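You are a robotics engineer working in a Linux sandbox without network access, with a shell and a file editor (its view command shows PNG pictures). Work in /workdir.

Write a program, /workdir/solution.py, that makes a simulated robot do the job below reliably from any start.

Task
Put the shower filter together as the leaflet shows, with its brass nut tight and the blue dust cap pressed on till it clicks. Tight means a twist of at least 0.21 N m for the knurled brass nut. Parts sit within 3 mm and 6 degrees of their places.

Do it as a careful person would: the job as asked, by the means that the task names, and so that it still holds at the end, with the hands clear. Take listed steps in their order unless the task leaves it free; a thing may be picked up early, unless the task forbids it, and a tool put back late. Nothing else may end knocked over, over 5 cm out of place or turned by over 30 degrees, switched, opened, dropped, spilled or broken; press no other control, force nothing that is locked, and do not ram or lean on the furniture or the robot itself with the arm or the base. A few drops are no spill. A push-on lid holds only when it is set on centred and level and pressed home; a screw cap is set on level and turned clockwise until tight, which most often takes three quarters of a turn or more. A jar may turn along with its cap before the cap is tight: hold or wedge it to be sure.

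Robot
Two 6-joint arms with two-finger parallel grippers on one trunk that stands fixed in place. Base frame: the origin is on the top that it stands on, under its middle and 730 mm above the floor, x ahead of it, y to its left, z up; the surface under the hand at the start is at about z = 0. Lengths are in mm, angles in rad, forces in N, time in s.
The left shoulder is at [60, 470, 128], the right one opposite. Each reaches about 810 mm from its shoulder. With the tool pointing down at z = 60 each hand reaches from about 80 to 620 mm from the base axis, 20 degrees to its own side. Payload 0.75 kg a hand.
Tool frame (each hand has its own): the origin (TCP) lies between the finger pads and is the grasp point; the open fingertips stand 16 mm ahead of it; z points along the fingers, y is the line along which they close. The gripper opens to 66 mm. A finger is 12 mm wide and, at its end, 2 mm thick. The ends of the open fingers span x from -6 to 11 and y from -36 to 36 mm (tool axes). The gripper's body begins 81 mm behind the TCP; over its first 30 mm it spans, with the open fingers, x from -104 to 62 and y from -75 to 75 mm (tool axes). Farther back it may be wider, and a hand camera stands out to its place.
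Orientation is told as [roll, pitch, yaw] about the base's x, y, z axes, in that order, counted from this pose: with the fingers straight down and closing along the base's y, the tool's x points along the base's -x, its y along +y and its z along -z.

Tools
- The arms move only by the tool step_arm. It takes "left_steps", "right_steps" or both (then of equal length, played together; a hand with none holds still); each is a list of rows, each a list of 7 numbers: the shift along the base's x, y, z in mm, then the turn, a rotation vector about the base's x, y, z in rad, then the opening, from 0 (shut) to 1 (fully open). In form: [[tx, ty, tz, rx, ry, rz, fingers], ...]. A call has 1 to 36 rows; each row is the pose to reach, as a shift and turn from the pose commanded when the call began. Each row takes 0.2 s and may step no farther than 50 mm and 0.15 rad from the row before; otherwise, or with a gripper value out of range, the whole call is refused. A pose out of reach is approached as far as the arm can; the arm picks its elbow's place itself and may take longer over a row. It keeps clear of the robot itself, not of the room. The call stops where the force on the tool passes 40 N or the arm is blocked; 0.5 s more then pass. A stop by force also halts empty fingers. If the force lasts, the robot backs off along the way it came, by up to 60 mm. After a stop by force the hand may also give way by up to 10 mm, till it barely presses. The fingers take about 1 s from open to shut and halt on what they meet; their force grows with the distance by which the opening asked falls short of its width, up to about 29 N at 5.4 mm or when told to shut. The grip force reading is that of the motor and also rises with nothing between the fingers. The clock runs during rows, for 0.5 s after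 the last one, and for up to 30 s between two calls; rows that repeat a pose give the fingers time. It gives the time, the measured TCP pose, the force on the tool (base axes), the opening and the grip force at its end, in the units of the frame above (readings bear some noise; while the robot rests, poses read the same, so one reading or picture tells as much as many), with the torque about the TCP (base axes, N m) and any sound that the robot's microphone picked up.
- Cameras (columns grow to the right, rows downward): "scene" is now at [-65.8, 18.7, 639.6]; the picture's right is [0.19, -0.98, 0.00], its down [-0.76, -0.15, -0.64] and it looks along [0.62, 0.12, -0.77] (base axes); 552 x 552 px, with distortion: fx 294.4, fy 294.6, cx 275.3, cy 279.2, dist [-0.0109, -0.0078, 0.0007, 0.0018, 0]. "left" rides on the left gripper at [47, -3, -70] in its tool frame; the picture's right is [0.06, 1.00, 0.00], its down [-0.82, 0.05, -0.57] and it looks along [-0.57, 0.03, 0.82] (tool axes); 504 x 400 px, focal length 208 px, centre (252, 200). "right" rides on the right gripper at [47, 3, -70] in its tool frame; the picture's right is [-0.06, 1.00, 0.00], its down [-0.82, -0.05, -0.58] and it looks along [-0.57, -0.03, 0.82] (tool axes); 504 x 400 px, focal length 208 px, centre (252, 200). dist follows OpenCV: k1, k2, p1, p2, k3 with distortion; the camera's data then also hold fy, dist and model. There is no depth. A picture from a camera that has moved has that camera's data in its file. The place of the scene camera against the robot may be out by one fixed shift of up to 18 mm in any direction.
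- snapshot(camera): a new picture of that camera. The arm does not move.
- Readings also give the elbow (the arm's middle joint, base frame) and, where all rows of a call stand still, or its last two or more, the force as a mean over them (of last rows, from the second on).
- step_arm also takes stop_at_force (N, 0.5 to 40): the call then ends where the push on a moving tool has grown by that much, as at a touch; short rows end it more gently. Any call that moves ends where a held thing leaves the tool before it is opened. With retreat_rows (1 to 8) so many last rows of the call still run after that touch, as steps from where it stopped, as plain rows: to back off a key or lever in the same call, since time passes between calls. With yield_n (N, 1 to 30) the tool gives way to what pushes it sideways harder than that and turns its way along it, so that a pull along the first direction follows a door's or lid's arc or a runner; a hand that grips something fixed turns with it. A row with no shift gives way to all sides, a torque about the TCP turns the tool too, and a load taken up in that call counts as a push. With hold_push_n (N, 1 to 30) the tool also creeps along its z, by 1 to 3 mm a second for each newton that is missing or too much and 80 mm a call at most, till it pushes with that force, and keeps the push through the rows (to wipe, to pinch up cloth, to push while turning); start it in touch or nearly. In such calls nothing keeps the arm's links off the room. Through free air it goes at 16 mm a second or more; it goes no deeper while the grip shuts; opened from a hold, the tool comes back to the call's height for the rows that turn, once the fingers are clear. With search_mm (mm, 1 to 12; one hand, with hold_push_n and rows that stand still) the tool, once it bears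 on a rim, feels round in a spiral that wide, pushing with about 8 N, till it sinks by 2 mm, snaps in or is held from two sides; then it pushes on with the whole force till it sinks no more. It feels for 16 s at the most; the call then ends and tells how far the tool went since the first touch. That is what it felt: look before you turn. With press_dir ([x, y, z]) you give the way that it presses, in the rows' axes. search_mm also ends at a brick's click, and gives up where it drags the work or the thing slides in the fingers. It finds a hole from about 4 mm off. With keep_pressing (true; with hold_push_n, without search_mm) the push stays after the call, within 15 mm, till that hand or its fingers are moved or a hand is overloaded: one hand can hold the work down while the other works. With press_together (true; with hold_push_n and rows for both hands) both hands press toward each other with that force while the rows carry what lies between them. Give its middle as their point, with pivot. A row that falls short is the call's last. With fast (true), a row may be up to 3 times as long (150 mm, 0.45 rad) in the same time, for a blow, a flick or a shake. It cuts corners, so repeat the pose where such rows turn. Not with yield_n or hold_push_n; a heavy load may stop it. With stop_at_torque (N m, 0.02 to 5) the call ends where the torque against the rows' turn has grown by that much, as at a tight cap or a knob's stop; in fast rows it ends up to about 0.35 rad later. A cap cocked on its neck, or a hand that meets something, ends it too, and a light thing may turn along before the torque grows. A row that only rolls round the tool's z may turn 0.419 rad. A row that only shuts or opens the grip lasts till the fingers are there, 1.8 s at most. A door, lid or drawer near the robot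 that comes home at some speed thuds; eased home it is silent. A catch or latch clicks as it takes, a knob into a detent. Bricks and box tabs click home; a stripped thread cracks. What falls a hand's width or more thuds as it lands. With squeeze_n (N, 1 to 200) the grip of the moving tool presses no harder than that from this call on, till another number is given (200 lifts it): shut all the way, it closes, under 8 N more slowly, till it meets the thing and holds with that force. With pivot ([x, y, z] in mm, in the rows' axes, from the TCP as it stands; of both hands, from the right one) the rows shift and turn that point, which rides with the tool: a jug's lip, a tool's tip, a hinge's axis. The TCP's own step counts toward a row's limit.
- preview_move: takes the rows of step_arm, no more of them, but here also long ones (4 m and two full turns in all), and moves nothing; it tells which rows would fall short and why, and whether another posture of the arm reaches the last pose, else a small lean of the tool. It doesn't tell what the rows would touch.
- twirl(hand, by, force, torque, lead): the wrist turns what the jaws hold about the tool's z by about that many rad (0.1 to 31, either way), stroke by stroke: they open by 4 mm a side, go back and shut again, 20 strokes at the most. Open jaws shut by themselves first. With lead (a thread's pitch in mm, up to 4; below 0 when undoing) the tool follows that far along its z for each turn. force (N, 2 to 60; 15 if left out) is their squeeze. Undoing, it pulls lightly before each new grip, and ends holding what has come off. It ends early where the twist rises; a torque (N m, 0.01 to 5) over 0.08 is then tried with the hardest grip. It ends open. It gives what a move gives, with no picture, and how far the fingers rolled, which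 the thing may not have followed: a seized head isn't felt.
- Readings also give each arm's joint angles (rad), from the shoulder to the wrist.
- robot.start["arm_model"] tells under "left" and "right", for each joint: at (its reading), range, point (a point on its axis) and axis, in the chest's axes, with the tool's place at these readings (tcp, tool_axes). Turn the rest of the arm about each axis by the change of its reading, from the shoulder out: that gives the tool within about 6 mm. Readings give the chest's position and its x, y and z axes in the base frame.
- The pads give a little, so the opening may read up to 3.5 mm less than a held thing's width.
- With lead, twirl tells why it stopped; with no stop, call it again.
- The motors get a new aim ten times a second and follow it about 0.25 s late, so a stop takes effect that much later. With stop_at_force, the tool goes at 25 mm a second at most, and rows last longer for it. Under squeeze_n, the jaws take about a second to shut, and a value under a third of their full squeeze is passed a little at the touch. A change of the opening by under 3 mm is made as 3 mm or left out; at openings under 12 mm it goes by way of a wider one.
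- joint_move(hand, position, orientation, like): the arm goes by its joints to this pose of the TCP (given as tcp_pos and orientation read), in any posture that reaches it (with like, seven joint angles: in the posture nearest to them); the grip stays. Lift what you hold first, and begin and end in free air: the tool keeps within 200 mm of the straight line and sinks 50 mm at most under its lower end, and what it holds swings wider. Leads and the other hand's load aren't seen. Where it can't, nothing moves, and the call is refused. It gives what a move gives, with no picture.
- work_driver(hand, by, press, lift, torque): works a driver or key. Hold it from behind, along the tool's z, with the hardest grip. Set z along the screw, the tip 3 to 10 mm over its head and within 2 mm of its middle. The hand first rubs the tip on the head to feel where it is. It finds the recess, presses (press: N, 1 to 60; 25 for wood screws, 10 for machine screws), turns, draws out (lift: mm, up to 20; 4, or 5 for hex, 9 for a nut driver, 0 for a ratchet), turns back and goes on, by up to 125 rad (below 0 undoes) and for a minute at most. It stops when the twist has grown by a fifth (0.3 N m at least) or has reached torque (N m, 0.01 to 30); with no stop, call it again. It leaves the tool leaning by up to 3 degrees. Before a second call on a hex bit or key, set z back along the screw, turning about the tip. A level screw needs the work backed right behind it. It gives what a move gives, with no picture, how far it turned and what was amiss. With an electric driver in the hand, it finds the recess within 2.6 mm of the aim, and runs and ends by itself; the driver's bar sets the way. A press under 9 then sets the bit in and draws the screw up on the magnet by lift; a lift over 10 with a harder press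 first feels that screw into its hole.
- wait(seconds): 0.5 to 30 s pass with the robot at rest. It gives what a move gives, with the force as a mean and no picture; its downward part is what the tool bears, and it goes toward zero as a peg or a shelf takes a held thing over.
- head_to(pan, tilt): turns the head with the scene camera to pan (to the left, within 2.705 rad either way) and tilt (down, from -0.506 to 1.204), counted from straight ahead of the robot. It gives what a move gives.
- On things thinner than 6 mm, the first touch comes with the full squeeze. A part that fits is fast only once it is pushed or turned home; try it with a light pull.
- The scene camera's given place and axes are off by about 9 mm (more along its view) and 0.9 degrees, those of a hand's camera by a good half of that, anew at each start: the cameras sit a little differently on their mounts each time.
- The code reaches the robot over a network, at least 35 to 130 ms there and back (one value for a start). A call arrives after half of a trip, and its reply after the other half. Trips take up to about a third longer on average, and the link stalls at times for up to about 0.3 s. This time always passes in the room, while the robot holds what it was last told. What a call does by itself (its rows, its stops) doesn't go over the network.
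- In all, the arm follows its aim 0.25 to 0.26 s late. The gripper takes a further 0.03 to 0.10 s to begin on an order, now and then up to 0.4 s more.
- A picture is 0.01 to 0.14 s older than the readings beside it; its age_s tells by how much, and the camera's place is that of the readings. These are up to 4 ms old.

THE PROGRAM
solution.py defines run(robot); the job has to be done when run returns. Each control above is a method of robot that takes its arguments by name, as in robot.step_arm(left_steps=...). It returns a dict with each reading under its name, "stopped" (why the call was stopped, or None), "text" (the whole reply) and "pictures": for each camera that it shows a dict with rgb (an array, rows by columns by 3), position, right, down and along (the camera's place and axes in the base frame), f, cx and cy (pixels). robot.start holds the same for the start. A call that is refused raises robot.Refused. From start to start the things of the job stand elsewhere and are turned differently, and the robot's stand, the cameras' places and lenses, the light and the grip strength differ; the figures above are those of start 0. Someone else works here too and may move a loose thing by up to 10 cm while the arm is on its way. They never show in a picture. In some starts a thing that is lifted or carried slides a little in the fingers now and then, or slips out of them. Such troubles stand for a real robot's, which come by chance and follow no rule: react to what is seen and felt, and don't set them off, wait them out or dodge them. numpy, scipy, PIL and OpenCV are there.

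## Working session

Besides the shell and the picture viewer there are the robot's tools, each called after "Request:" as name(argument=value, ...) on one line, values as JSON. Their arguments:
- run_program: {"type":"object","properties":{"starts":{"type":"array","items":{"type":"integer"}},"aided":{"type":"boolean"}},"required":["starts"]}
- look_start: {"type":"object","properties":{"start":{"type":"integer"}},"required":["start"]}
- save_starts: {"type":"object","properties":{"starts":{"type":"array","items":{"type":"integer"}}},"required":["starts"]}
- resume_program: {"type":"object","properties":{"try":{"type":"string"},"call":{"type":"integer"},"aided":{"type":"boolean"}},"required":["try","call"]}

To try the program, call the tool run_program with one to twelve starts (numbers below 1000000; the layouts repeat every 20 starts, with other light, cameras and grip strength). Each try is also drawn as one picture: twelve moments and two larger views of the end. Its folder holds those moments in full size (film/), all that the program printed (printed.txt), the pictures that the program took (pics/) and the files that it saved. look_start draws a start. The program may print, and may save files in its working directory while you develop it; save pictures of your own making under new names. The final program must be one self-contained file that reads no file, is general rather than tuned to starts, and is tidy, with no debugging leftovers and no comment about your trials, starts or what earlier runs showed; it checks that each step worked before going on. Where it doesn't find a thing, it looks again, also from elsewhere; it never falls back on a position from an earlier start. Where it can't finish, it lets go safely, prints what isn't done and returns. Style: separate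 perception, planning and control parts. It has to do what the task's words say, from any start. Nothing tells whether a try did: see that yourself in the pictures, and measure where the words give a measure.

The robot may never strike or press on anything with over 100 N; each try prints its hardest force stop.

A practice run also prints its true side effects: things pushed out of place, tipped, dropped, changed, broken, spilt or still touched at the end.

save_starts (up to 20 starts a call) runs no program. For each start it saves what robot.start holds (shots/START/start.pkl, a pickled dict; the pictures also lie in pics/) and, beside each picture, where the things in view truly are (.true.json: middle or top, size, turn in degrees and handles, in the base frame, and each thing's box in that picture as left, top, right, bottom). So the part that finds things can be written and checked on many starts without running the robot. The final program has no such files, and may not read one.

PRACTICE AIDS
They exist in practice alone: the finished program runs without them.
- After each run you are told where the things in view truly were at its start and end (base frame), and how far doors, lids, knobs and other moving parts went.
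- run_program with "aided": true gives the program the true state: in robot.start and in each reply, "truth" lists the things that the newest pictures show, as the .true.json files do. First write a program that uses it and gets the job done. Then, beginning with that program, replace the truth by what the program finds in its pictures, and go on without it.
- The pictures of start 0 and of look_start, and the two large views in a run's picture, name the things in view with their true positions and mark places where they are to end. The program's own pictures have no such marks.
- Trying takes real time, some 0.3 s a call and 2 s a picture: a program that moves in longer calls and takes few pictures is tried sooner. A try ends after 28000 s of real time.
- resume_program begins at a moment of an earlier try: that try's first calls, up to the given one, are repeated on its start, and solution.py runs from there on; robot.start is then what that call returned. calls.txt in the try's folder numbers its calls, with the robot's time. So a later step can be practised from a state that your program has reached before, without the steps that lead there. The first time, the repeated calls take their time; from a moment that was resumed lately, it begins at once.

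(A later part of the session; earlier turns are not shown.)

```bash
cd /workdir && cat src/f_*.py src/h_*.py; cat src/c_*.py
```

```text
# ----------------------------------------------------------------------------------------
# Control
# ----------------------------------------------------------------------------------------

GRIP_FORCE = 20


class Lag:
    """Learns by how much a command has to lead an arm's joints: a linear Kalman filter.

    The unknowns, six of each: the error in the pose that the robot is thought to aim at, and
    each joint's constant sag, its sag under gravity, and the half width of its friction.
    """

    MEAN = np.r_[np.zeros(6), np.array([0, 5, -5, 0, 0, 0, 0, -15, 10, 0, -10, 0, 3, 17, 8, 3, 3, 3]) * 1e-3]
    SIGMA = np.r_[3, 3, 7, 0, 0, 0, np.array([3, 12, 12, 6, 8, 4, 0, 20, 15, 10, 10, 0, 1.5, 5, 4, 1.5, 2, 2]) * 1e-3]
    DRIFT = np.array([1, 4, 4, 1.5, 3, 2]) * 1e-3

    def __init__(self):
        self.mean, self.covariance = self.MEAN.copy(), np.diag(self.SIGMA ** 2)

    @staticmethod
    def effects(joints, way):
        tool, motions = joint_motions(joints)
        at_tool, at_hand = (adjoint(pose_of(-point)) @ motions for point in place(tool, np.outer([0, -110], Z)))
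        return np.hstack([np.linalg.inv(at_tool), np.eye(6), np.diag(-at_hand[2] / 400), np.diag(way)])

    def lead(self, joints, way=np.zeros(6)):
        return self.effects(joints, way) @ self.mean

    def learn(self, joints, way, miss, travel):
        """Takes in how far moving joints fell short and resting ones crept; returns the correction of the aim."""
        creep = np.clip(1.5 * miss, -0.004, 0.004) * (way == 0) * (abs(miss) > 8e-4)
        self.covariance[6:12, 6:12] += np.diag(self.DRIFT ** 2 * min(travel, 1) + 3e-4 ** 2 + creep ** 2)
        telling = (way != 0) | (creep != 0)
        effects, miss = self.effects(joints, way)[telling], np.where(way == 0, creep, miss)[telling]
        spread = effects @ self.covariance @ effects.T + 0.002 ** 2 * np.eye(len(effects))
        spread *= max(1, miss @ np.linalg.solve(spread, miss) / 40)
        gain = self.covariance @ effects.T @ np.linalg.inv(spread)
        self.mean += gain @ miss
        self.covariance -= gain @ effects @ self.covariance
        error, self.mean[:6] = self.mean[:6].copy(), 0
        return error


class Arm:
    """Moves one arm by joint angles, making up for its sag and for its joints' friction."""

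    JITTER = np.array([1.5, 4, 5, 1.5, 1.5, 1.5]) * 1e-3
    MAX_ROWS = 36

    def __init__(self, robot, world, side):
        self.robot, self.world, self.side = robot, world, side
        self.opening, self.reading, self.lag, self.sounds = 1.0, robot.start, Lag(), ""
        self.aim = shifted(TOOL_DOWN, np.add(robot.start[side + "_tcp_pos"], 4 * Z))

    @property
    def joints(self):
        return self.world.joints(self.side)

    @property
    def tool(self):
        return self.world.tool(self.side)

    def send(self, rows, aim, **options):
        """Runs rows of shifts and turns; raises Trouble if they are cut short or the load is lost."""
        world, side, load = self.world, self.side, self.world.held[self.side]
        steps = [[*map(float, row), self.opening] for row in rows]
        try:
            self.reading = reading = self.robot.step_arm(**{side + "_steps": steps}, **options)
        except self.robot.Refused as refusal:
            raise Trouble(f"the {side} arm refused to move ({refusal})") from refusal
        world.note(reading)
        self.sounds += str(reading.get("heard", ""))
        self.aim = aim
        stop = reading["stopped"] or "out of reach" * ("out of reach" in reading["text"])
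        if stop:
            self.rebase()
        if load and not SHAPES[load].fills(world.gaps[side]):
            world.release(side)
            raise Trouble(f"the {load} slipped out of the {side} hand")
        if stop:
            raise Stopped(f"the {side} arm was stopped ({stop})")

    def rebase(self):
        """The robot has changed its aim by itself: it now lies near the measured pose."""
        self.aim = self.world.shoulders[self.side] @ link_poses(self.joints)[-1]
        self.lag.covariance[:6, :6] += np.diag([5, 5, 9, 0.02, 0.02, 0.02]) ** 2

    def play(self, commands, **options):
        """Commands these joint angles in turn, with rows in between where a step is too long."""
        aims, goals = [], self.world.shoulders[self.side] @ link_poses(np.array(commands))[-1]
        for start, end in itertools.pairwise([self.aim, *goals]):
            motion = motion_between(start, end)
            count = int(max(length(motion[:3]) / 45, length(motion[3:]) / 0.148)) + 1
            aims += list(start @ moved(np.outer(np.arange(1, count + 1) / count, motion)))
        for first in range(0, len(aims), self.MAX_ROWS):
            batch = aims[first:first + self.MAX_ROWS]
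            rows = [[*(aim - self.aim)[:3, 3], *turn_of(aim @ inverse(self.aim))] for aim in batch]
            self.send(rows, batch[-1], **options)

    def follow(self, path, learn=True, **options):
        """Runs through the joint angles, leading each joint by its friction, and ends at ease."""
        start, way, ways = self.joints, np.zeros(6), []
        for step in np.diff([start, *path], axis=0):
            way = np.where(abs(step) > 3e-4, np.sign(step), way)
            ways.append(way)
        stations = [(start, 0.8 * ways[0]), *zip(path, ways), (path[-1], way), (path[-1], 0 * way)]
        self.play([joints + self.lag.lead(joints, way) for joints, way in stations], **options)
        if learn:
            error = self.lag.learn(path[-1], way, path[-1] - self.joints, abs(path[-1] - start).max())
            self.aim = pose_of(self.aim[:3, 3] - error[:3], turn_of(pose_of(turn=-error[3:]) @ self.aim))

    def travel(self, waypoints):
        """Goes through the waypoints, straight in joint angles, easing in and out of each leg."""
        path = []
        for start, end in itertools.pairwise([self.joints, *waypoints]):
            tools = link_poses(np.linspace(start, end, 9))[-1]
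            steps = np.array([motion_between(*pair) for pair in itertools.pairwise(tools)])
            count = int(8 * max(length(steps[:, :3]).max() / 26, length(steps[:, 3:]).max() / 0.1)) + 3
            pace = np.minimum(np.minimum(np.arange(count) + 1, count - np.arange(count)), 2)
            path += list(start + np.outer(np.cumsum(pace) / pace.sum(), end - start))
        self.follow(np.array(path))

    def line(self, tool, step=8.0, learn=True):
        """Goes straight to the pose, by that many mm a row."""
        start = self.tool
        motion = motion_between(start, tool)
        count = int(max(length(motion[:3]) / step, length(motion[3:]) / 0.08)) + 1
        path = self.world.joints_at(self.side, start @ moved(np.outer(np.arange(1, count + 1) / count, motion)))
        if not (joint_room(path) > -0.2).all():
            raise Trouble(f"the {self.side} arm can't reach its goal")
        self.follow(path, learn)

    def dip(self, depth):
        """Lowers the tool by the shoulder alone, so that no other joint's friction sways it."""
        count = int(abs(depth) / 3) + 1
        self.follow(np.linspace(self.joints, dipped(self.joints, depth), count + 1)[1:], learn=False)

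    def roll(self, angle, **options):
        """Turns the last joint to that angle."""
        count = int(abs(angle - self.joints[5]) / 0.14) + 1
        self.follow(np.linspace(self.joints, [*self.joints[:5], angle], count + 1)[1:], learn=False, **options)

    def wring(self, angle, torque):
        """Rolls to that angle, but only until the twist has grown by torque; tells whether it did."""
        try:
            self.roll(angle, stop_at_torque=torque)
        except Stopped:
            if "torque" not in str(self.reading["stopped"]):
                raise
            return True
        return False

    def settle(self, goal, frame=np.eye(4), tolerance=(0.4, 0.4, 1.0, 0.015, 0.015, 0.04)):
        """Brings a frame that rides on the tool to the goal, with as few joints as will do."""
        weights = 1 / np.array(tolerance)
        subsets = np.array(list(itertools.product([0, 1], repeat=6))[1:])
        for attempt in range(7):
            error = motion_between(goal, self.tool @ frame) * weights
            if error @ error < (1.5 if attempt < 3 else 3):
                break
            flange, motions = joint_motions(self.joints + self.world.belief.values[self.side, "joints"])
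            effects = weights[:, None] * (adjoint(inverse(flange @ frame)) @ motions) * subsets[:, None]
            pulls = error @ effects
            steps = -np.linalg.solve(effects.swapaxes(1, 2) @ effects + np.eye(6) / 0.05 ** 2, pulls[..., None])[..., 0]
            cost = (pulls * steps).sum(1) + ((effects * self.JITTER) ** 2).sum((1, 2))
            step = steps[cost.argmin()]
            self.follow([self.joints + step * min(1, 0.06 / abs(step).max())])

    def grip(self, gap, force=GRIP_FORCE):
        """Opens or shuts the fingers."""
        self.opening = gap / FULL_GAP
        self.send(np.zeros((2, 6)), self.aim, squeeze_n=force)

    def press(self, force, keep=False):
        """Pushes down on what the fingertips touch; with keep, until the arm next moves.

        The shoulder gives most, so a push along its arc is one that doesn't shove sideways.
        """
        before, after = (link_poses(dipped(self.joints, depth))[-1][:3, 3] for depth in (0, 1))
        self.send(np.zeros((12, 6)), self.aim, hold_push_n=force, press_dir=unit(after - before).tolist(),
                  keep_pressing=keep)
        self.rebase()

    @property
    def twist(self):
        """The torque, in N m, against a clockwise turn of the tool that points down."""
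        return self.reading[self.side + "_torque"][2]


def run(robot):
    job = Job(robot)
    try:
        job.run()
    except Trouble as trouble:
        print(f"Gave up: {trouble}. Not done: {'; '.join(title for title, _ in job.steps)}.")
    try:
        job.persist(job.stand_clear)
    except Trouble as trouble:
        print(f"The hands are not clear: {trouble}.")


# ----------------------------------------------------------------------------------------
# Model of the robot
# ----------------------------------------------------------------------------------------

SIDES = ("left", "right")
TOOL_DOWN = turned(Y, np.pi)
FULL_GAP = 66.0

UPPER_ARM = np.array([59.5, 0.0, 300.0])
FOREARM, WRIST_TO_TCP = 300.0, 199.7
JOINT_AXES = np.array([Z, Y, Y, Z, Y, Z])
LINKS = pose_of([0 * Z, 0 * Z, UPPER_ARM, 0 * Z, FOREARM * Z, 0 * Z, WRIST_TO_TCP * Z])
JOINT_LOW = np.array([-2.6, -1.5, 0.42, -2.6, 0.25, -2.9])
JOINT_HIGH = np.array([2.6, 1.15, 2.9, 2.6, 2.1, 2.9])


def link_poses(joints):
    """Poses of the six joints and of the tool, seen from the shoulder."""
    pose, poses = np.eye(4), []
    for index, axis in enumerate(JOINT_AXES):
        pose = pose @ LINKS[index] @ turned(axis, joints[..., index])
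        poses.append(pose)
    return poses + [pose @ LINKS[-1]]


def joint_motions(joints):
    """The tool's pose, and the motion that each joint gives it, about the shoulder (6 x 6)."""
    *links, tool = link_poses(joints)
    columns = [adjoint(link)[:, 3:] @ axis for link, axis in zip(links, JOINT_AXES)]
    return tool, np.array(columns).T


def joints_for(tool):
    """Joint angles, elbow up, for tool pose(s) seen from the shoulder; a stretched arm if out of reach."""
    wrist = tool[..., :3, 3] - WRIST_TO_TCP * tool[..., :3, 2]
    span, upper = length(wrist), length(UPPER_ARM)
    crook = np.arctan2(UPPER_ARM[0], UPPER_ARM[2])
    bend = np.arccos(np.clip((span ** 2 - upper ** 2 - FOREARM ** 2) / (2 * upper * FOREARM), -1, 1))
    swing = np.arctan2(wrist[..., 1], wrist[..., 0])
    lean = (np.arctan2(length(wrist[..., :2]), wrist[..., 2]) - crook
            - np.arctan2(FOREARM * np.sin(bend), upper + FOREARM * np.cos(bend)))
    elbow = bend + crook
    hand = turned(Y, -lean - elbow) @ turned(Z, -swing) @ tool
    return np.stack([swing, lean, elbow, np.arctan2(hand[..., 1, 2], hand[..., 0, 2]),
                     np.arccos(np.clip(hand[..., 2, 2], -1, 1)),
                     np.arctan2(hand[..., 2, 1], -hand[..., 2, 0])], -1)


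def joint_room(joints):
    """Distance to the nearest joint limit or singular posture; negative outside."""
    return np.minimum(joints - JOINT_LOW, JOINT_HIGH - joints).min(-1)


def dipped(joints, depth):
    """The joint angles once the shoulder alone has lowered the tool by that much."""
    return joints + np.eye(6)[1] * depth / length(link_poses(joints)[-1][:2, 3])


def shoulder_pose(start, side):
    return pose_of(np.add(start["chest position"], start["arm_model"][side]["point"][1]))


def read_tool(reading, side):
    turn = Rotation.from_euler("xyz", reading[side + "_orientation"]).as_rotvec()
    return pose_of(reading[side + "_tcp_pos"], turn) @ TOOL_DOWN


def read_camera(picture):
    pose = pose_of(picture["position"])
    axes = np.column_stack([picture["right"], picture["down"], picture["along"]])
    pose[:3, :3] = Rotation.from_matrix(axes).as_matrix()
    return pose


class Fingers:
    """The two fingers at one opening, as a shape that the hand's camera can be set by."""
    colour, middle, bore, error = "black", np.eye(4), 0.0, np.array([0.2, 0.2, 0.2, 0.001, 0.001, 0.001])
    EDGES = np.array([[(6.2, -0.2, 14.8), (1.1, -0.2, 14.9)],
                      [(-0.6, 0.0, 14.3), (-22.0, 6.0, -43.2)],
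                      [(11.4, 8.5, 3.0), (17.1, 21.5, -25.9)]])
    CORNERS = np.array([(8, -0.2, 15), (-0.6, -0.3, 17), (11, 7.6, 5), (18.2, 24, -31.4), (-26, 7, -54),
                        (26, 30, -50), (-26, 40, -54)])

    def __init__(self, gap):
        def both(points):
            return [(points + gap / 2 * Y) * [1, sign, 1] for sign in (1, -1)]
        self.lines, self.corners = np.concatenate(both(self.EDGES)), both(self.CORNERS)
        rim = np.concatenate([np.linspace(*edge, 10) for edge in self.EDGES[1:]])
        inward = 3 * unit(self.EDGES[1:].mean((0, 1)) - rim)
        self.inner, self.outer = np.concatenate(both(rim + inward)), np.concatenate(both(rim - inward))

    def edges(self, eye, pixel):
        return tuple(map(np.concatenate, zip(*(sample_line(*line, 4 * pixel) for line in self.lines))))


def box_corners(*ranges):
    return np.array(list(itertools.product(*ranges)), float)


def rod_corners(radius, low, high):
    ring = radius * heading(np.arange(8) * np.pi / 4)
    return np.concatenate([ring + low * Z, ring + high * Z])


# Rough hulls of an arm, each with the index of the link that carries it (None: the shoulder).
ARM_HULLS = [(None, rod_corners(105, -128, -105)), (None, rod_corners(68, -128, 30)),
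             (1, box_corners((-25, 25), (-45, 45), (0, 320))), (1, box_corners((0, 85), (-45, 45), (270, 330))),
             (2, box_corners((-28, 28), (-40, 40), (0, 320)))]
HAND_HULLS = [(6, box_corners((-28, 28), (-76, 76), (-108, -50))), (6, box_corners((-108, 0), (-26, 26), (-138, -92))),
              (6, box_corners((25, 66), (-18, 18), (-92, -56))), (6, box_corners((-42, 42), (-42, 42), (-215, -100)))]
HEAD_POST = Solid(48, 0, 650)


def other_side(side):
    return SIDES[side == SIDES[0]]
```

```bash
cd /workdir && cat src/g_*.py
```

```text
# ----------------------------------------------------------------------------------------
# The job
# ----------------------------------------------------------------------------------------

ATTEMPTS = 8
HEAD_POSES = (0.0, 0.95), (0.6, 0.9), (-0.6, 0.9)
SWEEP = np.array([(320, 130, 0), (320, 400, 0), (170, 200, 0), (480, 250, 0)])
NUDGES = 1.1 * np.array([0 * X, 0 * X, X, -X, Y, -Y])      # aims beside the post's axis, for one try each
BASE_PUSH, HARDEST_GRIP, CAP_PUSHES = 18, 200, (12, 17, 22, 26, 30)

# Twists in N m: where the nut begins to bite, and what it has to bear twice over. That is the
# 0.21 that count as tight, with room for the wrist's friction and the reading's noise.
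BITING, TIGHT = 0.17, 0.31
SHORT_STROKE = 0.06 * np.arange(1, 11)


class Rig:
    """The two arms with their cameras: gets about, and finds things."""

    def __init__(self, robot):
        self.robot, self.world = robot, World(robot)
        self.planner = Planner(self.world)
        self.arms = {side: Arm(robot, self.world, side) for side in SIDES}

    def go(self, side, joints):
        if not abs(joints - self.world.joints(side)).max() < 0.03:
            self.arms[side].travel(self.planner.route(side, joints))

    def reach(self, side, tool):
        """Brings the tool to that pose, with the other arm out of the way."""
        self.park(other_side(side))
        self.go(side, self.world.joints_at(side, tool))

    def parked(self, side):
        return abs(self.world.joints(side) - self.planner.parking(side)).max() < 0.1

    def park(self, *sides):
        for side in itertools.filterfalse(self.parked, sides):
            try:
                self.go(side, self.planner.parking(side))
            except Blocked:
                for first in (other_side(side), side):
                    self.go(first, self.planner.parking(first))

    def rise(self, side):
        tool = self.planner.clear_above(side)
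        if tool[2, 3] > self.world.tool(side)[2, 3] + 2:
            self.arms[side].line(tool, 12)

    def look(self, side, anew=None, slack=None):
        return self.world.snapshot(side).review(anew, slack)

    def confirm(self, sides, *names):
        """Looks with these hands; raises Trouble unless the base and the parts are about where they were."""
        before, seen = self.world.pose(BASE), set()
        for side in sides:
            # From the hand that holds it, too little of the clear sleeve shows to overrule the other hand.
            seen |= self.look(side, slack=dict.fromkeys(seen & {SLEEVE}))
        if not seen & {BASE, *self.world.stack}:
            self.world.studied.discard(BASE)
            raise Trouble("the base doesn't show where it should be")
        for name in names:
            if name not in seen:
                raise Trouble(f"the {name} doesn't show where it should be")
        change = motion_between(before, self.world.pose(BASE))
        if length(change[:3]) > 20 or length(change[3:]) > 0.35:
            raise Trouble("the base has been moved")

    def view(self, side, point, distance):
        """Points the hand's camera at that point; tells whether it could."""
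        tool = self.planner.viewpoint(side, point, distance)
        if tool is not None:
            self.reach(side, tool)
        return tool is not None

    def watch(self, side):
        """Points the hand's camera at the post from aside; tells whether it could."""
        joints = self.planner.lookout(side)
        if joints is None:
            return False
        if not self.world.held[side] and self.world.gaps[side] < 55:
            self.arms[side].grip(FULL_GAP)
        try:
            self.go(side, joints)
        except Blocked:
            return False
        return True

    def study(self, name, side):
        """Looks at a thing from close by; tells whether it was made out."""
        if name == BASE:
            self.park(other_side(side))
            return self.watch(side) and BASE in self.look(side)
        return self.view(side, self.world.centre(name), 150) and name in self.look(side, anew=name)

    def sightings(self, name):
        """Looks for a thing from ever new places, and yields each time that it seems to show."""
        if name in self.world.located:
            yield
        for pan, tilt in HEAD_POSES:
            self.park(*SIDES)
            self.world.turn_head(pan, tilt)
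            if self.world.snapshot("scene").find(name):
                yield
        for side, spot in itertools.product(SIDES, SWEEP):
            spot = spot * [1, np.sign(self.world.shoulders[side][1, 3]), 1]
            if self.view(side, spot, 200) and self.world.snapshot(side).find(name):
                yield

    def locate(self, name):
        """Makes sure that a hand's camera has made the thing out."""
        if name in self.world.studied:
            return
        for _ in self.sightings(name):
            if any(self.study(name, side) for side in self.world.sides_near(name)):
                return
            self.world.lose(name)
        raise Trouble(f"the {name} is nowhere to be seen")

    def survey(self):
        """Finds all things with the head's camera, then lets the hands' cameras look closer."""
        world = self.world
        for side in SIDES:
            Sight(world, side, self.robot.start["pictures"][side]).set_camera()
            self.arms[side].travel([self.planner.parking(side)])
        sight = world.snapshot("scene")
        for name in SHAPES:
            sight.find(name)
        self.locate(BASE)
        for side in world.sides_near(BASE):
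            if side != world.sides_near(BASE)[0]:
                self.study(BASE, side)
            for name in SEATS:
                if name in world.located - world.studied and world.sides_near(name)[0] == side:
                    self.study(name, side)

    def from_above(self):
        return sorted(SIDES, key=lambda side: -self.world.tool(side)[2, 3])

    def withdraw(self):
        """Lets go of all that isn't carried and lifts the hands clear, the higher one first."""
        for side in self.from_above():
            if not self.arms[side].opening and not self.world.held[side]:
                self.arms[side].grip(min(self.world.gaps[side] + 14, FULL_GAP))
            self.rise(side)


class Job(Rig):
    """The assembly. Each step checks its outcome and raises Trouble if that is amiss."""

    def __init__(self, robot):
        super().__init__(robot)
        self.twists = [0.0, 0.0]
        self.steps = [("find the parts", self.survey),
                      *((f"put the {name} on", partial(self.mount, name)) for name in SEATS if name != CAP),
                      ("tighten the nut", self.tighten),
                      ("let go of the nut", self.stand_clear),
                      ("press the cap on", self.press_cap)]

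    def run(self):
        """Works through the steps; those that are left in the list are not done."""
        while self.steps:
            self.persist(self.steps[0][1])
            del self.steps[0]

    def persist(self, step):
        for attempt in range(ATTEMPTS):
            try:
                if attempt:
                    self.withdraw()
                return step()
            except Trouble:
                if attempt == ATTEMPTS - 1:
                    raise

    def stand_clear(self):
        """Sets down what is still carried and takes both arms away from the work."""
        for side, name in self.world.held.items():
            if name:
                self.set_down(name, side, self.planner.resting_place(name, side))
        self.withdraw()
        self.park(*self.from_above())

    # Taking and placing

    def fetch(self, name):
        """Takes the part from the table, or off the post; returns the hand that has it."""
        world, shape = self.world, SHAPES[name]
        self.locate(name)
        pick = self.planner.pick(name)
        side, arm = pick.side, self.arms[pick.side]
        arm.grip(open_gap(shape))
        self.reach(side, shifted(pick.tool, HOVER * Z))
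        on_table = world.belief.parents[name] is None
        for lift, anew in ((18, name if on_table else None), (0, None)):
            if name not in self.look(side, anew, {name: SHOVED}):
                world.studied.discard(name)
                raise Trouble(f"the {name} doesn't show where it was")
            if not pick.adjust(shape, world.pose(name)) or not self.planner.allows(name, pick):
                raise Trouble(f"the {name} lies otherwise than it seemed")
            arm.line(shifted(pick.tool, lift * Z), 6)
            arm.settle(shifted(pick.tool, lift * Z), tolerance=(1, 0.8, 0.8 + lift / 15, 0.03, 0.03, 0.06))
        arm.grip(0)
        if not shape.fills(world.gaps[side]):
            raise Trouble(f"the fingers missed the {name}")
        world.take(name, side, pick.frame)
        self.rise(side)
        self.look(side)
        return side

    def set_down(self, name, side, pose):
        world, arm = self.world, self.arms[side]
        self.reach(side, shifted(pose, HOVER * Z) @ world.grip(name))
        self.look(side)
        arm.line(shifted(pose, 7 * Z) @ world.grip(name), 6)
        arm.settle(shifted(pose, Z), inverse(world.grip(name)), (2, 2, 0.7, 0.03, 0.03, 0.1))
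        world.release(side)
        arm.grip(open_gap(SHAPES[name]))
        arm.line(shifted(arm.tool, HOVER * Z))
        self.look(side, anew=name)

    def mount(self, name):
        """Brings the part from wherever it is to its seat on the base."""
        world = self.world
        self.locate(BASE)
        if name in world.at_post and self.seated(name, world.sides_near(BASE)):
            return
        for _ in range(3):
            side = world.holder(name) or self.fetch(name)
            frame, cost = self.planner.seating(name, side, world.grip(name))
            if np.isfinite(cost):
                self.thread(name, side, frame)
                if not self.seated(name, [other_side(side), side]):
                    raise Trouble(f"the {name} doesn't sit on its seat")
                return
            self.set_down(name, side, self.planner.resting_place(name, side))
        raise Trouble(f"no grip takes the {name} to the post")

    def align(self, name, eyes, frame, mouth, nudge):
        """Brings the held part by sight to where a dip of the shoulder takes it into the mouth."""
        world, arm = self.world, self.arms[self.world.holder(name)]

        def poised(least, most):
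            entering = world.joints_at(arm.side, world.on_post(frame, mouth) @ pose_of(nudge) @ world.grip(name))
            gap = np.clip(world.from_post(name)[2] - mouth, least, most)
            return world.links_at(arm.side, dipped(entering, -gap))[-1] @ inverse(world.grip(name))

        play = 2 if name == SLEEVE else 1
        if world.from_post(name)[2] > mouth + 20:
            arm.line(poised(7, 7) @ world.grip(name), 5)
        for _ in range(5):
            if length(motion_between(poised(4, 7), world.pose(name))[3:5]) > 0.13:
                raise Trouble(f"the {name} has slid in the fingers")
            arm.settle(poised(4, 7), inverse(world.grip(name)), (0.3 * play, 0.3 * play, 2, 0.02, 0.02, 0.5))
            world.loosen(name, 0.2 * GRIPPED)
            self.confirm(eyes, name)
            if length((poised(0, 20) - world.pose(name))[:2, 3]) < 0.55 * play:
                return

    def enter(self, name, eyes, frame, mouth):
        """Takes the held part over a mouth; where it bears on the rim, lifts it and aims anew."""
        world, arm = self.world, self.arms[self.world.holder(name)]
        inside = (mouth + max(mouth - 8, SEATS[name])) / 2
        for nudge in NUDGES:
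            self.align(name, eyes, frame, mouth, nudge)
            arm.dip(world.from_post(name)[2] - inside + 5)
            world.loosen(name, 0.5 * GRIPPED)
            self.confirm(eyes)
            if world.from_post(name)[2] < inside and length(world.from_post(name)[:2]) < 3:
                return
            arm.dip(world.from_post(name)[2] - mouth - 6)
            world.loosen(name, 0.5 * GRIPPED)
            world.loosen(BASE, JOLTED)
            self.confirm(eyes, name)
        raise Trouble(f"the {name} doesn't slide on")

    def thread(self, name, side, frame):
        """Slides the held part, turned like the frame, down the post and lets it go."""
        world, arm, other = self.world, self.arms[side], other_side(side)
        self.reach(side, world.on_post(frame, ENTRY) @ world.grip(name))
        eyes = [other] * self.watch(other) + [side]
        self.confirm(eyes, name)
        for mouth in MOUTHS.get(name, [POST_HEIGHT]):
            self.enter(name, eyes, frame, mouth)
        height = self.planner.release_height(name, side, frame)
        if height < world.from_post(name)[2] - 1.5:
            arm.line(world.on_post(frame, height) @ world.grip(name), learn=False)
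        world.release(side)
        arm.grip(open_gap(SHAPES[name]))
        self.rise(side)

    def seated(self, name, sides):
        """Looks with one hand after the other; tells whether the part is seen to sit on its seat."""
        world = self.world
        world.loosen(BASE, JOLTED)
        for side in sides:
            if self.watch(side) and world.snapshot(side).find_on_post(name):
                above = world.from_post(name)[2] - SEATS[name]
                if above < 2.2:
                    world.stack.append(name)
                if not 2.2 <= above < 6:
                    return name in world.stack
            self.park(side)
        return False

    # The nut and the cap

    def hold_base(self, side):
        """Pins the base's plate to the table with the fingertips of that hand."""
        world, arm = self.world, self.arms[side]
        tool, gap = self.planner.holding(side)
        arm.grip(max(gap, NUT_GAP))
        self.reach(side, shifted(world.pose(BASE) @ tool, 25 * Z) @ pose_of(-25 * Z))
        self.confirm([side])
        arm.grip(gap)
        arm.line(shifted(world.pose(BASE) @ tool, 5 * Z), 6)
        arm.settle(shifted(world.pose(BASE) @ tool, 4 * Z), tolerance=(1.5, 1.5, 1.5, 0.03, 0.03, 0.02))
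        arm.line(world.pose(BASE) @ tool, 2, learn=False)
        arm.press(BASE_PUSH, keep=True)

    def grip_nut(self, side, aside):
        """Takes hold of the nut, that far along the pads from the wrist's axis; returns its way left to go."""
        world, arm = self.world, self.arms[side]
        for _ in range(3):
            world.loosen(BASE, JOLTED)
            world.loosen(NUT, [0, 0, 2, 0, 0, 0])
            self.confirm([side], NUT)
            way_left = world.from_post(NUT)[2] - NUT_TIGHT_HEIGHT
            height = NUT_TIGHT_HEIGHT + NUT_GRIP + max(way_left - 2.5, 0)
            goal = world.on_post(arm.tool @ TOOL_DOWN, height) @ TOOL_DOWN @ pose_of(-aside * X)
            if length((goal - arm.tool)[:3, 3]) < 6:
                break
            arm.line(goal, 4)
        arm.settle(goal, tolerance=(0.45, 0.45, 1.1, 0.015, 0.015, 1))
        arm.grip(0, HARDEST_GRIP)
        if not SHAPES[NUT].fills(world.gaps[side]):
            raise Trouble("the fingers missed the nut")
        return way_left

    def spin_nut(self, side, last):
        """One long stroke, near the seat in small steps; tells whether the nut bit on the way."""
        arm = self.arms[side]
        near_seat = self.grip_nut(side, 0.7) < 2.2
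        start, count = arm.tool, 1 + near_seat * int((last - arm.joints[5]) / 0.25)
        for angle in np.linspace(arm.joints[5], last, count + 1)[1:]:
            if arm.wring(angle, BITING) or arm.twist > BITING or length((arm.tool - start)[:2, 3]) > 2.5:
                return True
        return False

    def pull_nut(self, side):
        """One short stroke in tiny steps that notes the twists; tells whether the nut bites.

        Under load the nut rolls along the pads, so it is taken in their middle.
        """
        arm, twists = self.arms[side], []
        way_left = self.grip_nut(side, PAD[0])
        start = arm.tool
        for angle in arm.joints[5] + SHORT_STROKE:
            arm.roll(angle)
            twists.append(arm.twist)
            if arm.twist > TIGHT and way_left > 2.5:
                raise Trouble(f"the nut sticks {way_left:.0f} mm above its seat")
            self.twists.append(arm.twist)
            if self.tight() or length((arm.tool - start)[:2, 3]) > 2.2:
                break
        return max(twists) > 0.8 * BITING

    def tight(self):
        return sorted(self.twists)[-2] > TIGHT

    def screw_down(self, side, first, last):
        """Turns the nut, stroke by stroke between those angles of the wrist, until it is tight."""
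        arm, biting = self.arms[side], False
        for _ in range(int(10 * 2 * np.pi / (last - first)) + 10):
            biting = self.pull_nut(side) if biting else self.spin_nut(side, last)
            arm.grip(NUT_GAP)
            if self.tight():
                return
            if not biting or arm.joints[5] + SHORT_STROKE[-1] > last:
                arm.roll(first)
        raise Trouble("the nut doesn't get tight")

    def tighten(self):
        world = self.world
        self.locate(BASE)
        side = self.planner.turning()
        self.hold_base(other_side(side))
        first, last = self.planner.stroke(side)
        self.arms[side].grip(NUT_GAP)
        above = world.joints_at(side, world.pose(BASE) @ pose_of((SEATS[NUT] + NUT_GRIP + 12) * Z) @ TOOL_DOWN)
        self.go(side, np.r_[above[:5], first])
        self.screw_down(side, first, last)
        print(f"The nut is tight: it bore a twist of {max(self.twists):.2f} N m.")

    def press_cap(self):
        world = self.world
        self.mount(CAP)
        side, tool = self.planner.pressing()
        arm = self.arms[side]
        if not self.clicked():
            arm.grip(NUT_GAP)
            self.reach(side, shifted(world.pose(BASE) @ tool, 18 * Z))
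            self.confirm([side], CAP)
            arm.grip(0)
            arm.line(shifted(world.pose(BASE) @ tool, 5 * Z), 3)
            arm.settle(shifted(world.pose(BASE) @ tool, 4 * Z), tolerance=(0.8, 0.8, 1, 0.03, 0.03, 1))
            arm.line(world.pose(BASE) @ tool, 2, learn=False)
            for force in CAP_PUSHES:
                if not self.clicked():
                    arm.press(force)
            arm.line(shifted(arm.tool, 30 * Z))
            arm.grip(NUT_GAP)
        if not self.clicked():
            raise Trouble("the cap doesn't click")
        if not self.seated(CAP, [side, other_side(side)]):
            raise Trouble("the cap doesn't sit on its seat")
        print("The cap has clicked home.")

    def clicked(self):
        return any(word in arm.sounds for arm in self.arms.values() for word in ("snap", "click"))
```

```bash
cd /workdir && cat src/d_*.py | sed -n 1,340p
```

```text
# ----------------------------------------------------------------------------------------
# Perception
# ----------------------------------------------------------------------------------------

class View:
    """One picture, freed of distortion, with maps of its edges and colours."""

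    DIRECTIONS = 8

    def __init__(self, picture):
        self.rgb, self.focal = picture["rgb"], picture["f"]
        self.centre = np.array([picture["cx"], picture["cy"]]) - 0.5
        if "dist" in picture:
            lens = np.array([[self.focal, 0, self.centre[0]], [0, picture["fy"], self.centre[1]], [0, 0, 1]])
            square = lens.copy()
            square[1, 1] = self.focal
            self.rgb = cv2.undistort(self.rgb, lens, np.array(picture["dist"]), None, square)
        self.smooth = cv2.GaussianBlur(self.rgb.astype(np.float32), (0, 0), 0.6)
        self.size = np.array(self.rgb.shape[1::-1])
        self.free = np.full(self.rgb.shape[:2], -np.inf, np.float32)    # how far each pixel sees past the robot
        self.free[4:-4, 4:-4] = np.inf
        self.likeness = {}

    def project(self, points):
        """Pixels of points given in the camera's frame; far outside for those behind it."""
        return points[..., :2] * (self.focal / np.maximum(points[..., 2:], 1e-3)) + self.centre

    def read(self, image, points, *layer):
        pixels = np.rint(np.clip(self.project(points), 0, self.size - 1)).astype(int)
        return image[(*layer, pixels[..., 1], pixels[..., 0])]

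    def shows(self, points):
        return self.read(self.free, points) > points[..., 2]

    def cover(self, corners, margin=4):
        """Leaves out what the hull of these corners hides."""
        points = np.linspace(corners[:, None], corners[None], 8).reshape(-1, 3)
        points = points[points[:, 2] > 8]
        if len(points):
            hull = cv2.convexHull(np.rint(self.project(points)).astype(np.int32))
            mask = cv2.fillConvexPoly(np.zeros(self.free.shape, np.uint8), hull, 1)
            mask = cv2.polylines(mask, [hull], True, 1, 2 * margin + 1) > 0
            self.free[mask] = np.minimum(self.free[mask], points[:, 2].min())

    def uncover(self):
        self.free[self.free > 0] = np.inf

    def table_colour(self, points):
        """Colour of the wood among these points of the table, or None if too little shows."""
        colours = np.log(self.read(self.smooth, points[self.shows(points)]) + 6)
        wood = colours[colours[:, 0] - colours[:, 2] > 0.2]
        return np.median(wood, axis=0) if len(wood) > 60 else None

    def develop(self, table):
        """Works out the maps, with the table's colour as the measure of light and cast."""
        red, green, blue = np.moveaxis(np.log(self.smooth + 6) - table.astype(np.float32), -1, 0)
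        self.tones = np.stack([(red + green + blue) / 3, red - green, green - blue], -1)
        self.wood = self.density("table") + self.density("board")
        self.levels = self.smooth * np.float32(100 / np.exp(table.mean()))
        soft = cv2.GaussianBlur(self.levels, (0, 0), 0.7)
        across, down = (cv2.Sobel(soft, cv2.CV_32F, *order, scale=1 / 8) for order in ((1, 0), (0, 1)))
        xx, xy, yy = ((a * b).sum(-1) for a, b in ((across, across), (across, down), (down, down)))
        normals = heading(np.arange(self.DIRECTIONS) * np.pi / self.DIRECTIONS).astype(np.float32)
        steep = np.sqrt([abs(c * c * xx + 2 * c * s * xy + s * s * yy) for c, s, _ in normals])
        self.edge = (steep - np.roll(steep, self.DIRECTIONS // 2, 0)) / (steep.max(0) + 5) * (self.free > 0)

    def density(self, colour):
        return sum(np.exp(-0.5 * (((self.tones - np.float32(mean)) / np.float32(spread)) ** 2).sum(-1))
                   / np.float32(np.prod(spread)) for mean, spread in COLOURS[colour])

    def like(self, colour, points):
        """For each point, the chance that it shows, and in that colour rather than as wood."""
        if colour not in self.likeness:
            own = self.density(colour)
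            rest = self.density("table") if colour == "board" else self.wood
            self.likeness[colour] = np.stack([own / (own + rest + 5), self.free], -1)
        chance, free = np.moveaxis(self.read(self.likeness[colour], points), -1, 0)
        return chance * (free > points[..., 2])

    def nearest_edges(self, pixels, normals, reach):
        """How far along each normal the most fitting edge lies, in pixels, and its strength."""
        steps = np.arange(-reach - 1, reach + 1.01, 0.5)
        profile = 0
        for aside in (-1, 0, 1):
            at = (pixels + aside * normals[:, ::-1] * [1, -1])[:, None] + steps[:, None] * normals[:, None]
            profile = profile + cv2.remap(self.levels, at.astype(np.float32), None, cv2.INTER_CUBIC) / 3
        slope = length(profile[:, 2:] - profile[:, :-2])
        before, here, after, steps = slope[:, :-2], slope[:, 1:-1], slope[:, 2:], steps[2:-2]
        merit = ((here >= before) & (here >= after)) * np.sqrt(here) * np.exp(-1.4 * (steps / reach) ** 2)
        best = np.arange(len(pixels)), merit.argmax(1)
        bend = np.minimum(before[best] - 2 * here[best] + after[best], -1e-6)
        found = merit[best] > 0
        return steps[best[1]] + found * 0.25 * (before[best] - after[best]) / bend, found * here[best]


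class Match:
    """One guess at a shape's pose, seen from the camera, and how well the picture bears it out."""

    def __init__(self, expected, covariance, unlikely=0.0, premise=None):
        self.expected, self.covariance, self.unlikely, self.premise = expected, covariance, unlikely, premise
        self.pose, self.spread = expected, 1.3 * np.linalg.cholesky(covariance)
        self.score = 0.0        # edges and colour together
        self.colour = 0.0       # share of the shape that shows its colour
        self.support = 0.0      # share of its edges that lie on edges of the picture
        self.information = None

    def pin(self, middle, slack):
        """Confines the search to within slack of the line of sight to the shape's middle."""
        ray = unit(inverse(self.pose @ middle)[:3, 3])
        across = (np.eye(3) - np.outer(ray, ray)) @ adjoint(inverse(middle))[:3] / slack
        self.spread = np.linalg.cholesky(np.linalg.inv(np.linalg.inv(self.covariance) + across.T @ across))

    @property
    def surprise(self):
        """Distance from the expected pose, in sigmas."""
        motion = motion_between(self.expected, self.pose)
        return np.sqrt(motion @ np.linalg.solve(self.covariance, motion))

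    @property
    def worth(self):
        return self.score + 0.5 * self.support - 0.01 * self.surprise ** 2 - self.unlikely


class Matcher:
    """Finds the pose of one shape in one picture.

    Others and riders, (pose, shape) each, may hide it; the riders' poses are in its own frame.
    """

    def __init__(self, view, shape, others=(), riders=()):
        self.view, self.shape, self.others, self.riders = view, shape, others, riders

    def visible(self, points, pose):
        """Which of the shape's own points show when it has that pose."""
        points = place(pose, points)
        seen = self.view.shows(points)
        for where, shape in [*self.others, *((pose @ seat, shape) for seat, shape in self.riders)]:
            back = inverse(where)
            seen &= ~shape.hides(place(back, points), back[:3, 3], 1.0)
        return seen

    def edges(self, pose):
        pixel = length((pose @ self.shape.middle)[:3, 3]) / self.view.focal
        return self.shape.edges(inverse(pose)[:3, 3], pixel)

    def shares_in_view(self, pose):
        """The shares of the shape's edges and of its body that show."""
        edges = self.visible(self.edges(pose)[0], pose)
        return edges.sum() / max(len(edges), 1), self.visible(self.shape.inner, pose).mean()

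    def outline(self, pose):
        """The edge points that show at this pose, and their normals in the picture."""
        points, directions = self.edges(pose)
        seen = self.visible(points, pose)
        points, directions = points[seen], directions[seen]
        run = self.view.project(place(pose, points + 0.01 * directions)) - self.view.project(place(pose, points))
        return points, unit(run[:, ::-1] * [1, -1])

    def colour_scores(self, poses, inner, outer):
        inside, outside = (self.view.like(self.shape.colour, place(poses, cloud)).sum(-1) / max(len(cloud), 8)
                           for cloud in (inner, outer))
        return inside, inside - outside

    def bore_score(self, pose, tries):
        """For a shape that is open at the bottom alone: is the end in view dark inside as it should be?"""
        eye = inverse(pose @ self.shape.middle)[:3, 3]
        ring = heading(np.arange(8) * np.pi / 4)
        inside, wall = (self.view.read(self.view.tones[..., 0],
                                       place(tries, ring * radius + (eye[2] > 0) * self.shape.height * Z)).mean(-1)
                        for radius in (0.4 * self.shape.bore, (self.shape.bore + self.shape.radius) / 2))
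        facing = np.clip(2.5 * unit(eye)[2], -1, 1)
        return -0.3 * np.clip(facing * (wall - inside - 0.22) / 0.15, 0, 1)

    def rate(self, match, tries):
        """Moves the match to the best of the tried poses, all of them close to it."""
        pose = match.pose
        points, normals = self.outline(pose)
        layer = np.rint(np.arctan2(normals[:, 1], normals[:, 0]) / np.pi * View.DIRECTIONS).astype(int)
        thin = slice(None, None, len(points) // 120 + 1)
        edges = self.view.read(self.view.edge, place(tries, points[thin]), layer[thin] % View.DIRECTIONS)
        clouds = (cloud[self.visible(cloud, pose)] for cloud in (self.shape.inner, self.shape.outer))
        inside, contrast = self.colour_scores(tries, *clouds)
        scores = edges.sum(-1) / max(edges.shape[-1], 12) + 0.5 * contrast
        if self.shape.bore:
            scores += self.bore_score(pose, tries)
        best = scores.argmax()
        match.pose, match.score, match.colour = tries[best], scores[best], inside[best]

    def refine(self, match):
        """Fits the edges to a fraction of a pixel, weighed against what was expected."""
        prior = np.linalg.inv(match.covariance)
        for reach in (3, 3, 2, 2, 2, 2):
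            points, normals = self.outline(match.pose)
            if len(points) < 8:
                match.score = match.support = 0.0
                return
            seen = place(match.pose, points)
            pixels = self.view.project(seen)
            offsets, strength = self.view.nearest_edges(pixels, normals, reach)
            pull = np.c_[normals, -(normals * seen[:, :2]).sum(1) / seen[:, 2]] * self.view.focal / seen[:, 2:]
            pull = pull @ match.pose[:3, :3]
            swelling = np.sign((normals * (pixels - pixels.mean(0))).sum(1))
            effect = np.c_[pull, np.cross(points, pull), swelling]
            weights = np.clip(strength / 8, 0, 1) ** 2 / (1 + (offsets / (0.25 * reach)) ** 2) ** 2
            weights *= min(1, 30 / len(points)) / 0.35 ** 2
            normal, moment = (effect.T * weights) @ effect, effect.T @ (weights * offsets)
            coupling = normal[:6, 6] / (normal[6, 6] + 1 / 0.25 ** 2)
            match.information = normal[:6, :6] - np.outer(coupling, normal[6, :6])
            moment = moment[:6] - coupling * moment[6] - prior @ motion_between(match.expected, match.pose)
            match.pose = match.pose @ moved(np.linalg.solve(match.information + prior, moment))
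        match.support = np.mean(np.clip(strength / 5, 0, 1) * np.exp(-(offsets / 1.0) ** 2))
        self.rate(match, match.pose[None])

    def best(self, matches):
        """Searches at random round each match, ever narrower and dropping the worst, then refines."""
        matches = list(matches)
        for stage in range(6):
            count = 1200 if stage == 0 and len(matches) < 4 else 300
            for match in matches:
                motions = RANDOM.normal(size=(count, 6)) @ match.spread.T * 0.6 ** stage
                motions[0] = 0
                self.rate(match, match.pose @ moved(motions))
            matches.sort(key=lambda match: -match.worth)
            del matches[max(4, len(matches) // 2):]
        for match in matches:
            self.refine(match)
        return max(matches, key=lambda match: match.worth)


class Belief:
    """A tree of poses with one joint Gaussian over their errors: a Kalman filter.

    An entry is a pose in its parent's frame, or the offsets of an arm's six joints.
    """

    def __init__(self):
        self.covariance = np.zeros((0, 0))
        self.slots, self.values, self.parents, self.joints = {}, {}, {}, {}

    def declare(self, key, value, sigma, parent=None, about=np.eye(4)):
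        """Starts an entry anew; sigma is in its own axes, for turns about the given frame."""
        if key not in self.slots:
            self.slots[key] = slice(len(self.covariance), len(self.covariance) + 6)
            self.covariance = np.pad(self.covariance, (0, 6))
        self.values[key], self.parents[key] = value, parent
        self.forget(key, 0, sigma, about)

    def forget(self, key, kept, sigma, about=np.eye(4)):
        """Scales an entry's error by kept and adds a new, independent one."""
        slot, root = self.slots[key], adjoint(about) * sigma
        self.covariance[slot] *= kept
        self.covariance[:, slot] *= kept
        self.covariance[slot, slot] += root @ root.T

    def chain(self, key):
        """The entry's pose in the base frame, and how all the errors move it."""
        if key is None:
            return np.eye(4), np.zeros((6, len(self.covariance)))
        pose, effect = self.chain(self.parents[key])
        if key in self.joints:
            tool, motions = joint_motions(self.joints[key] + self.values[key])
            effect[:, self.slots[key]] += adjoint(pose) @ motions
            return pose @ tool, effect
        pose = pose @ self.values[key]
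        effect[:, self.slots[key]] += adjoint(pose)
        return pose, effect

    def pose(self, key):
        return self.chain(key)[0]

    def relative(self, observer, key, error):
        """The entry as the observer should see it: pose, effect of the errors, covariance."""
        (eye, eye_effect), (pose, effect) = self.chain(observer), self.chain(key)
        effect = adjoint(inverse(pose)) @ (effect - eye_effect)
        return inverse(eye) @ pose, effect, effect @ self.covariance @ effect.T + np.diag(error) ** 2

    def correct(self, observer, key, error, seen, information):
        """Takes in a fit that has already been weighed against the expected pose."""
        expected, effect, covariance = self.relative(observer, key, error)
        gain = self.covariance @ effect.T @ np.linalg.inv(covariance)
        change = gain @ motion_between(expected, seen)
        gained = covariance - np.linalg.inv(np.linalg.inv(covariance) + information)
        self.covariance -= gain @ gained @ gain.T
        self.covariance = (self.covariance + self.covariance.T) / 2
        for entry, slot in self.slots.items():
            value = self.values[entry]
            self.values[entry] = value + change[slot] if entry in self.joints else value @ moved(change[slot])


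PLAY = np.array([0.35, 0.35, 0.35, 0.0012, 0.0012, 0.0012])


def table_grid(step):
    """Places on the table where things may stand."""
    return box_corners(np.arange(20, 680, step), np.arange(-640, 641, step), [0])


FLAT = [30, 30, 0.3, 0.002, 0.002, 0.1]
PROPPED = [30, 30, 2, 0.07, 0.07, 0.2]
LOOSE = [30, 30, 3, 0.15, 0.15, 0.2]
JOLTED = [1.5, 1.5, 0, 0, 0, 0.03]
SHOVED = [7, 7, 0.3, 0.003, 0.003, 0.15]
GRIPPED = np.array([2, 1.2, 2, 0.04, 0.08, 0.04])
SLID = [4, 0.5, 4, 0.03, 0.25, 0.03]
THREADED = [0.5, 0.5, 4, 0.015, 0.015, 0]
COCKED = [2.5, 2.5, 3, 0.2, 0.2, 0]


def upright_poses(shape):
    """The shape standing on the origin: on its foot and, if that differs, on its head."""
    return [np.eye(4)] + [pose_of(shape.height * Z, np.pi * X)] * (not shape.two_ended)


def lying_poses(shape):
    hinges = heading(np.arange(6 if shape.two_ended else 12) * np.pi / 6)
    return list(pose_of((shape.radius + 3) * Z, np.pi / 2 * hinges) @ inverse(shape.middle))


def propped(shape, outside, outward):
    """The shape with one side on a board, its centre that far outside the board's edge."""
    tilts = np.linspace(np.arcsin(BOARD_HEIGHT / 2 / shape.radius), 0.7, 40)
    reached = BOARD_HEIGHT / np.tan(tilts) - shape.radius * np.cos(tilts) + shape.height / 2 * np.sin(tilts)
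    tilt = tilts[np.argmin(abs(reached - outside) + 10 * tilts)]
    return pose_of(shape.radius * np.sin(tilt) * Z, tilt * np.cross(Z, outward))


def usual_poses(name):
    """Poses at the origin that between them cover the thing's look from afar."""
    shape = SHAPES[name]
    if name == LEAFLET:
        leaning = turned(Y, LEAFLET_LEAN - np.pi / 2) @ pose_of(shape.radius * X)
        return list(turned(Z, np.arange(-0.4, 0.41, 0.1)) @ leaning)
    if not shape.round:
        return list(turned(Z, np.arange(6) * np.pi / 12))
    return [pose_of(BOARD_HEIGHT / 2 * Z)] + lying_poses(shape) * (name == SLEEVE)


class World:
```

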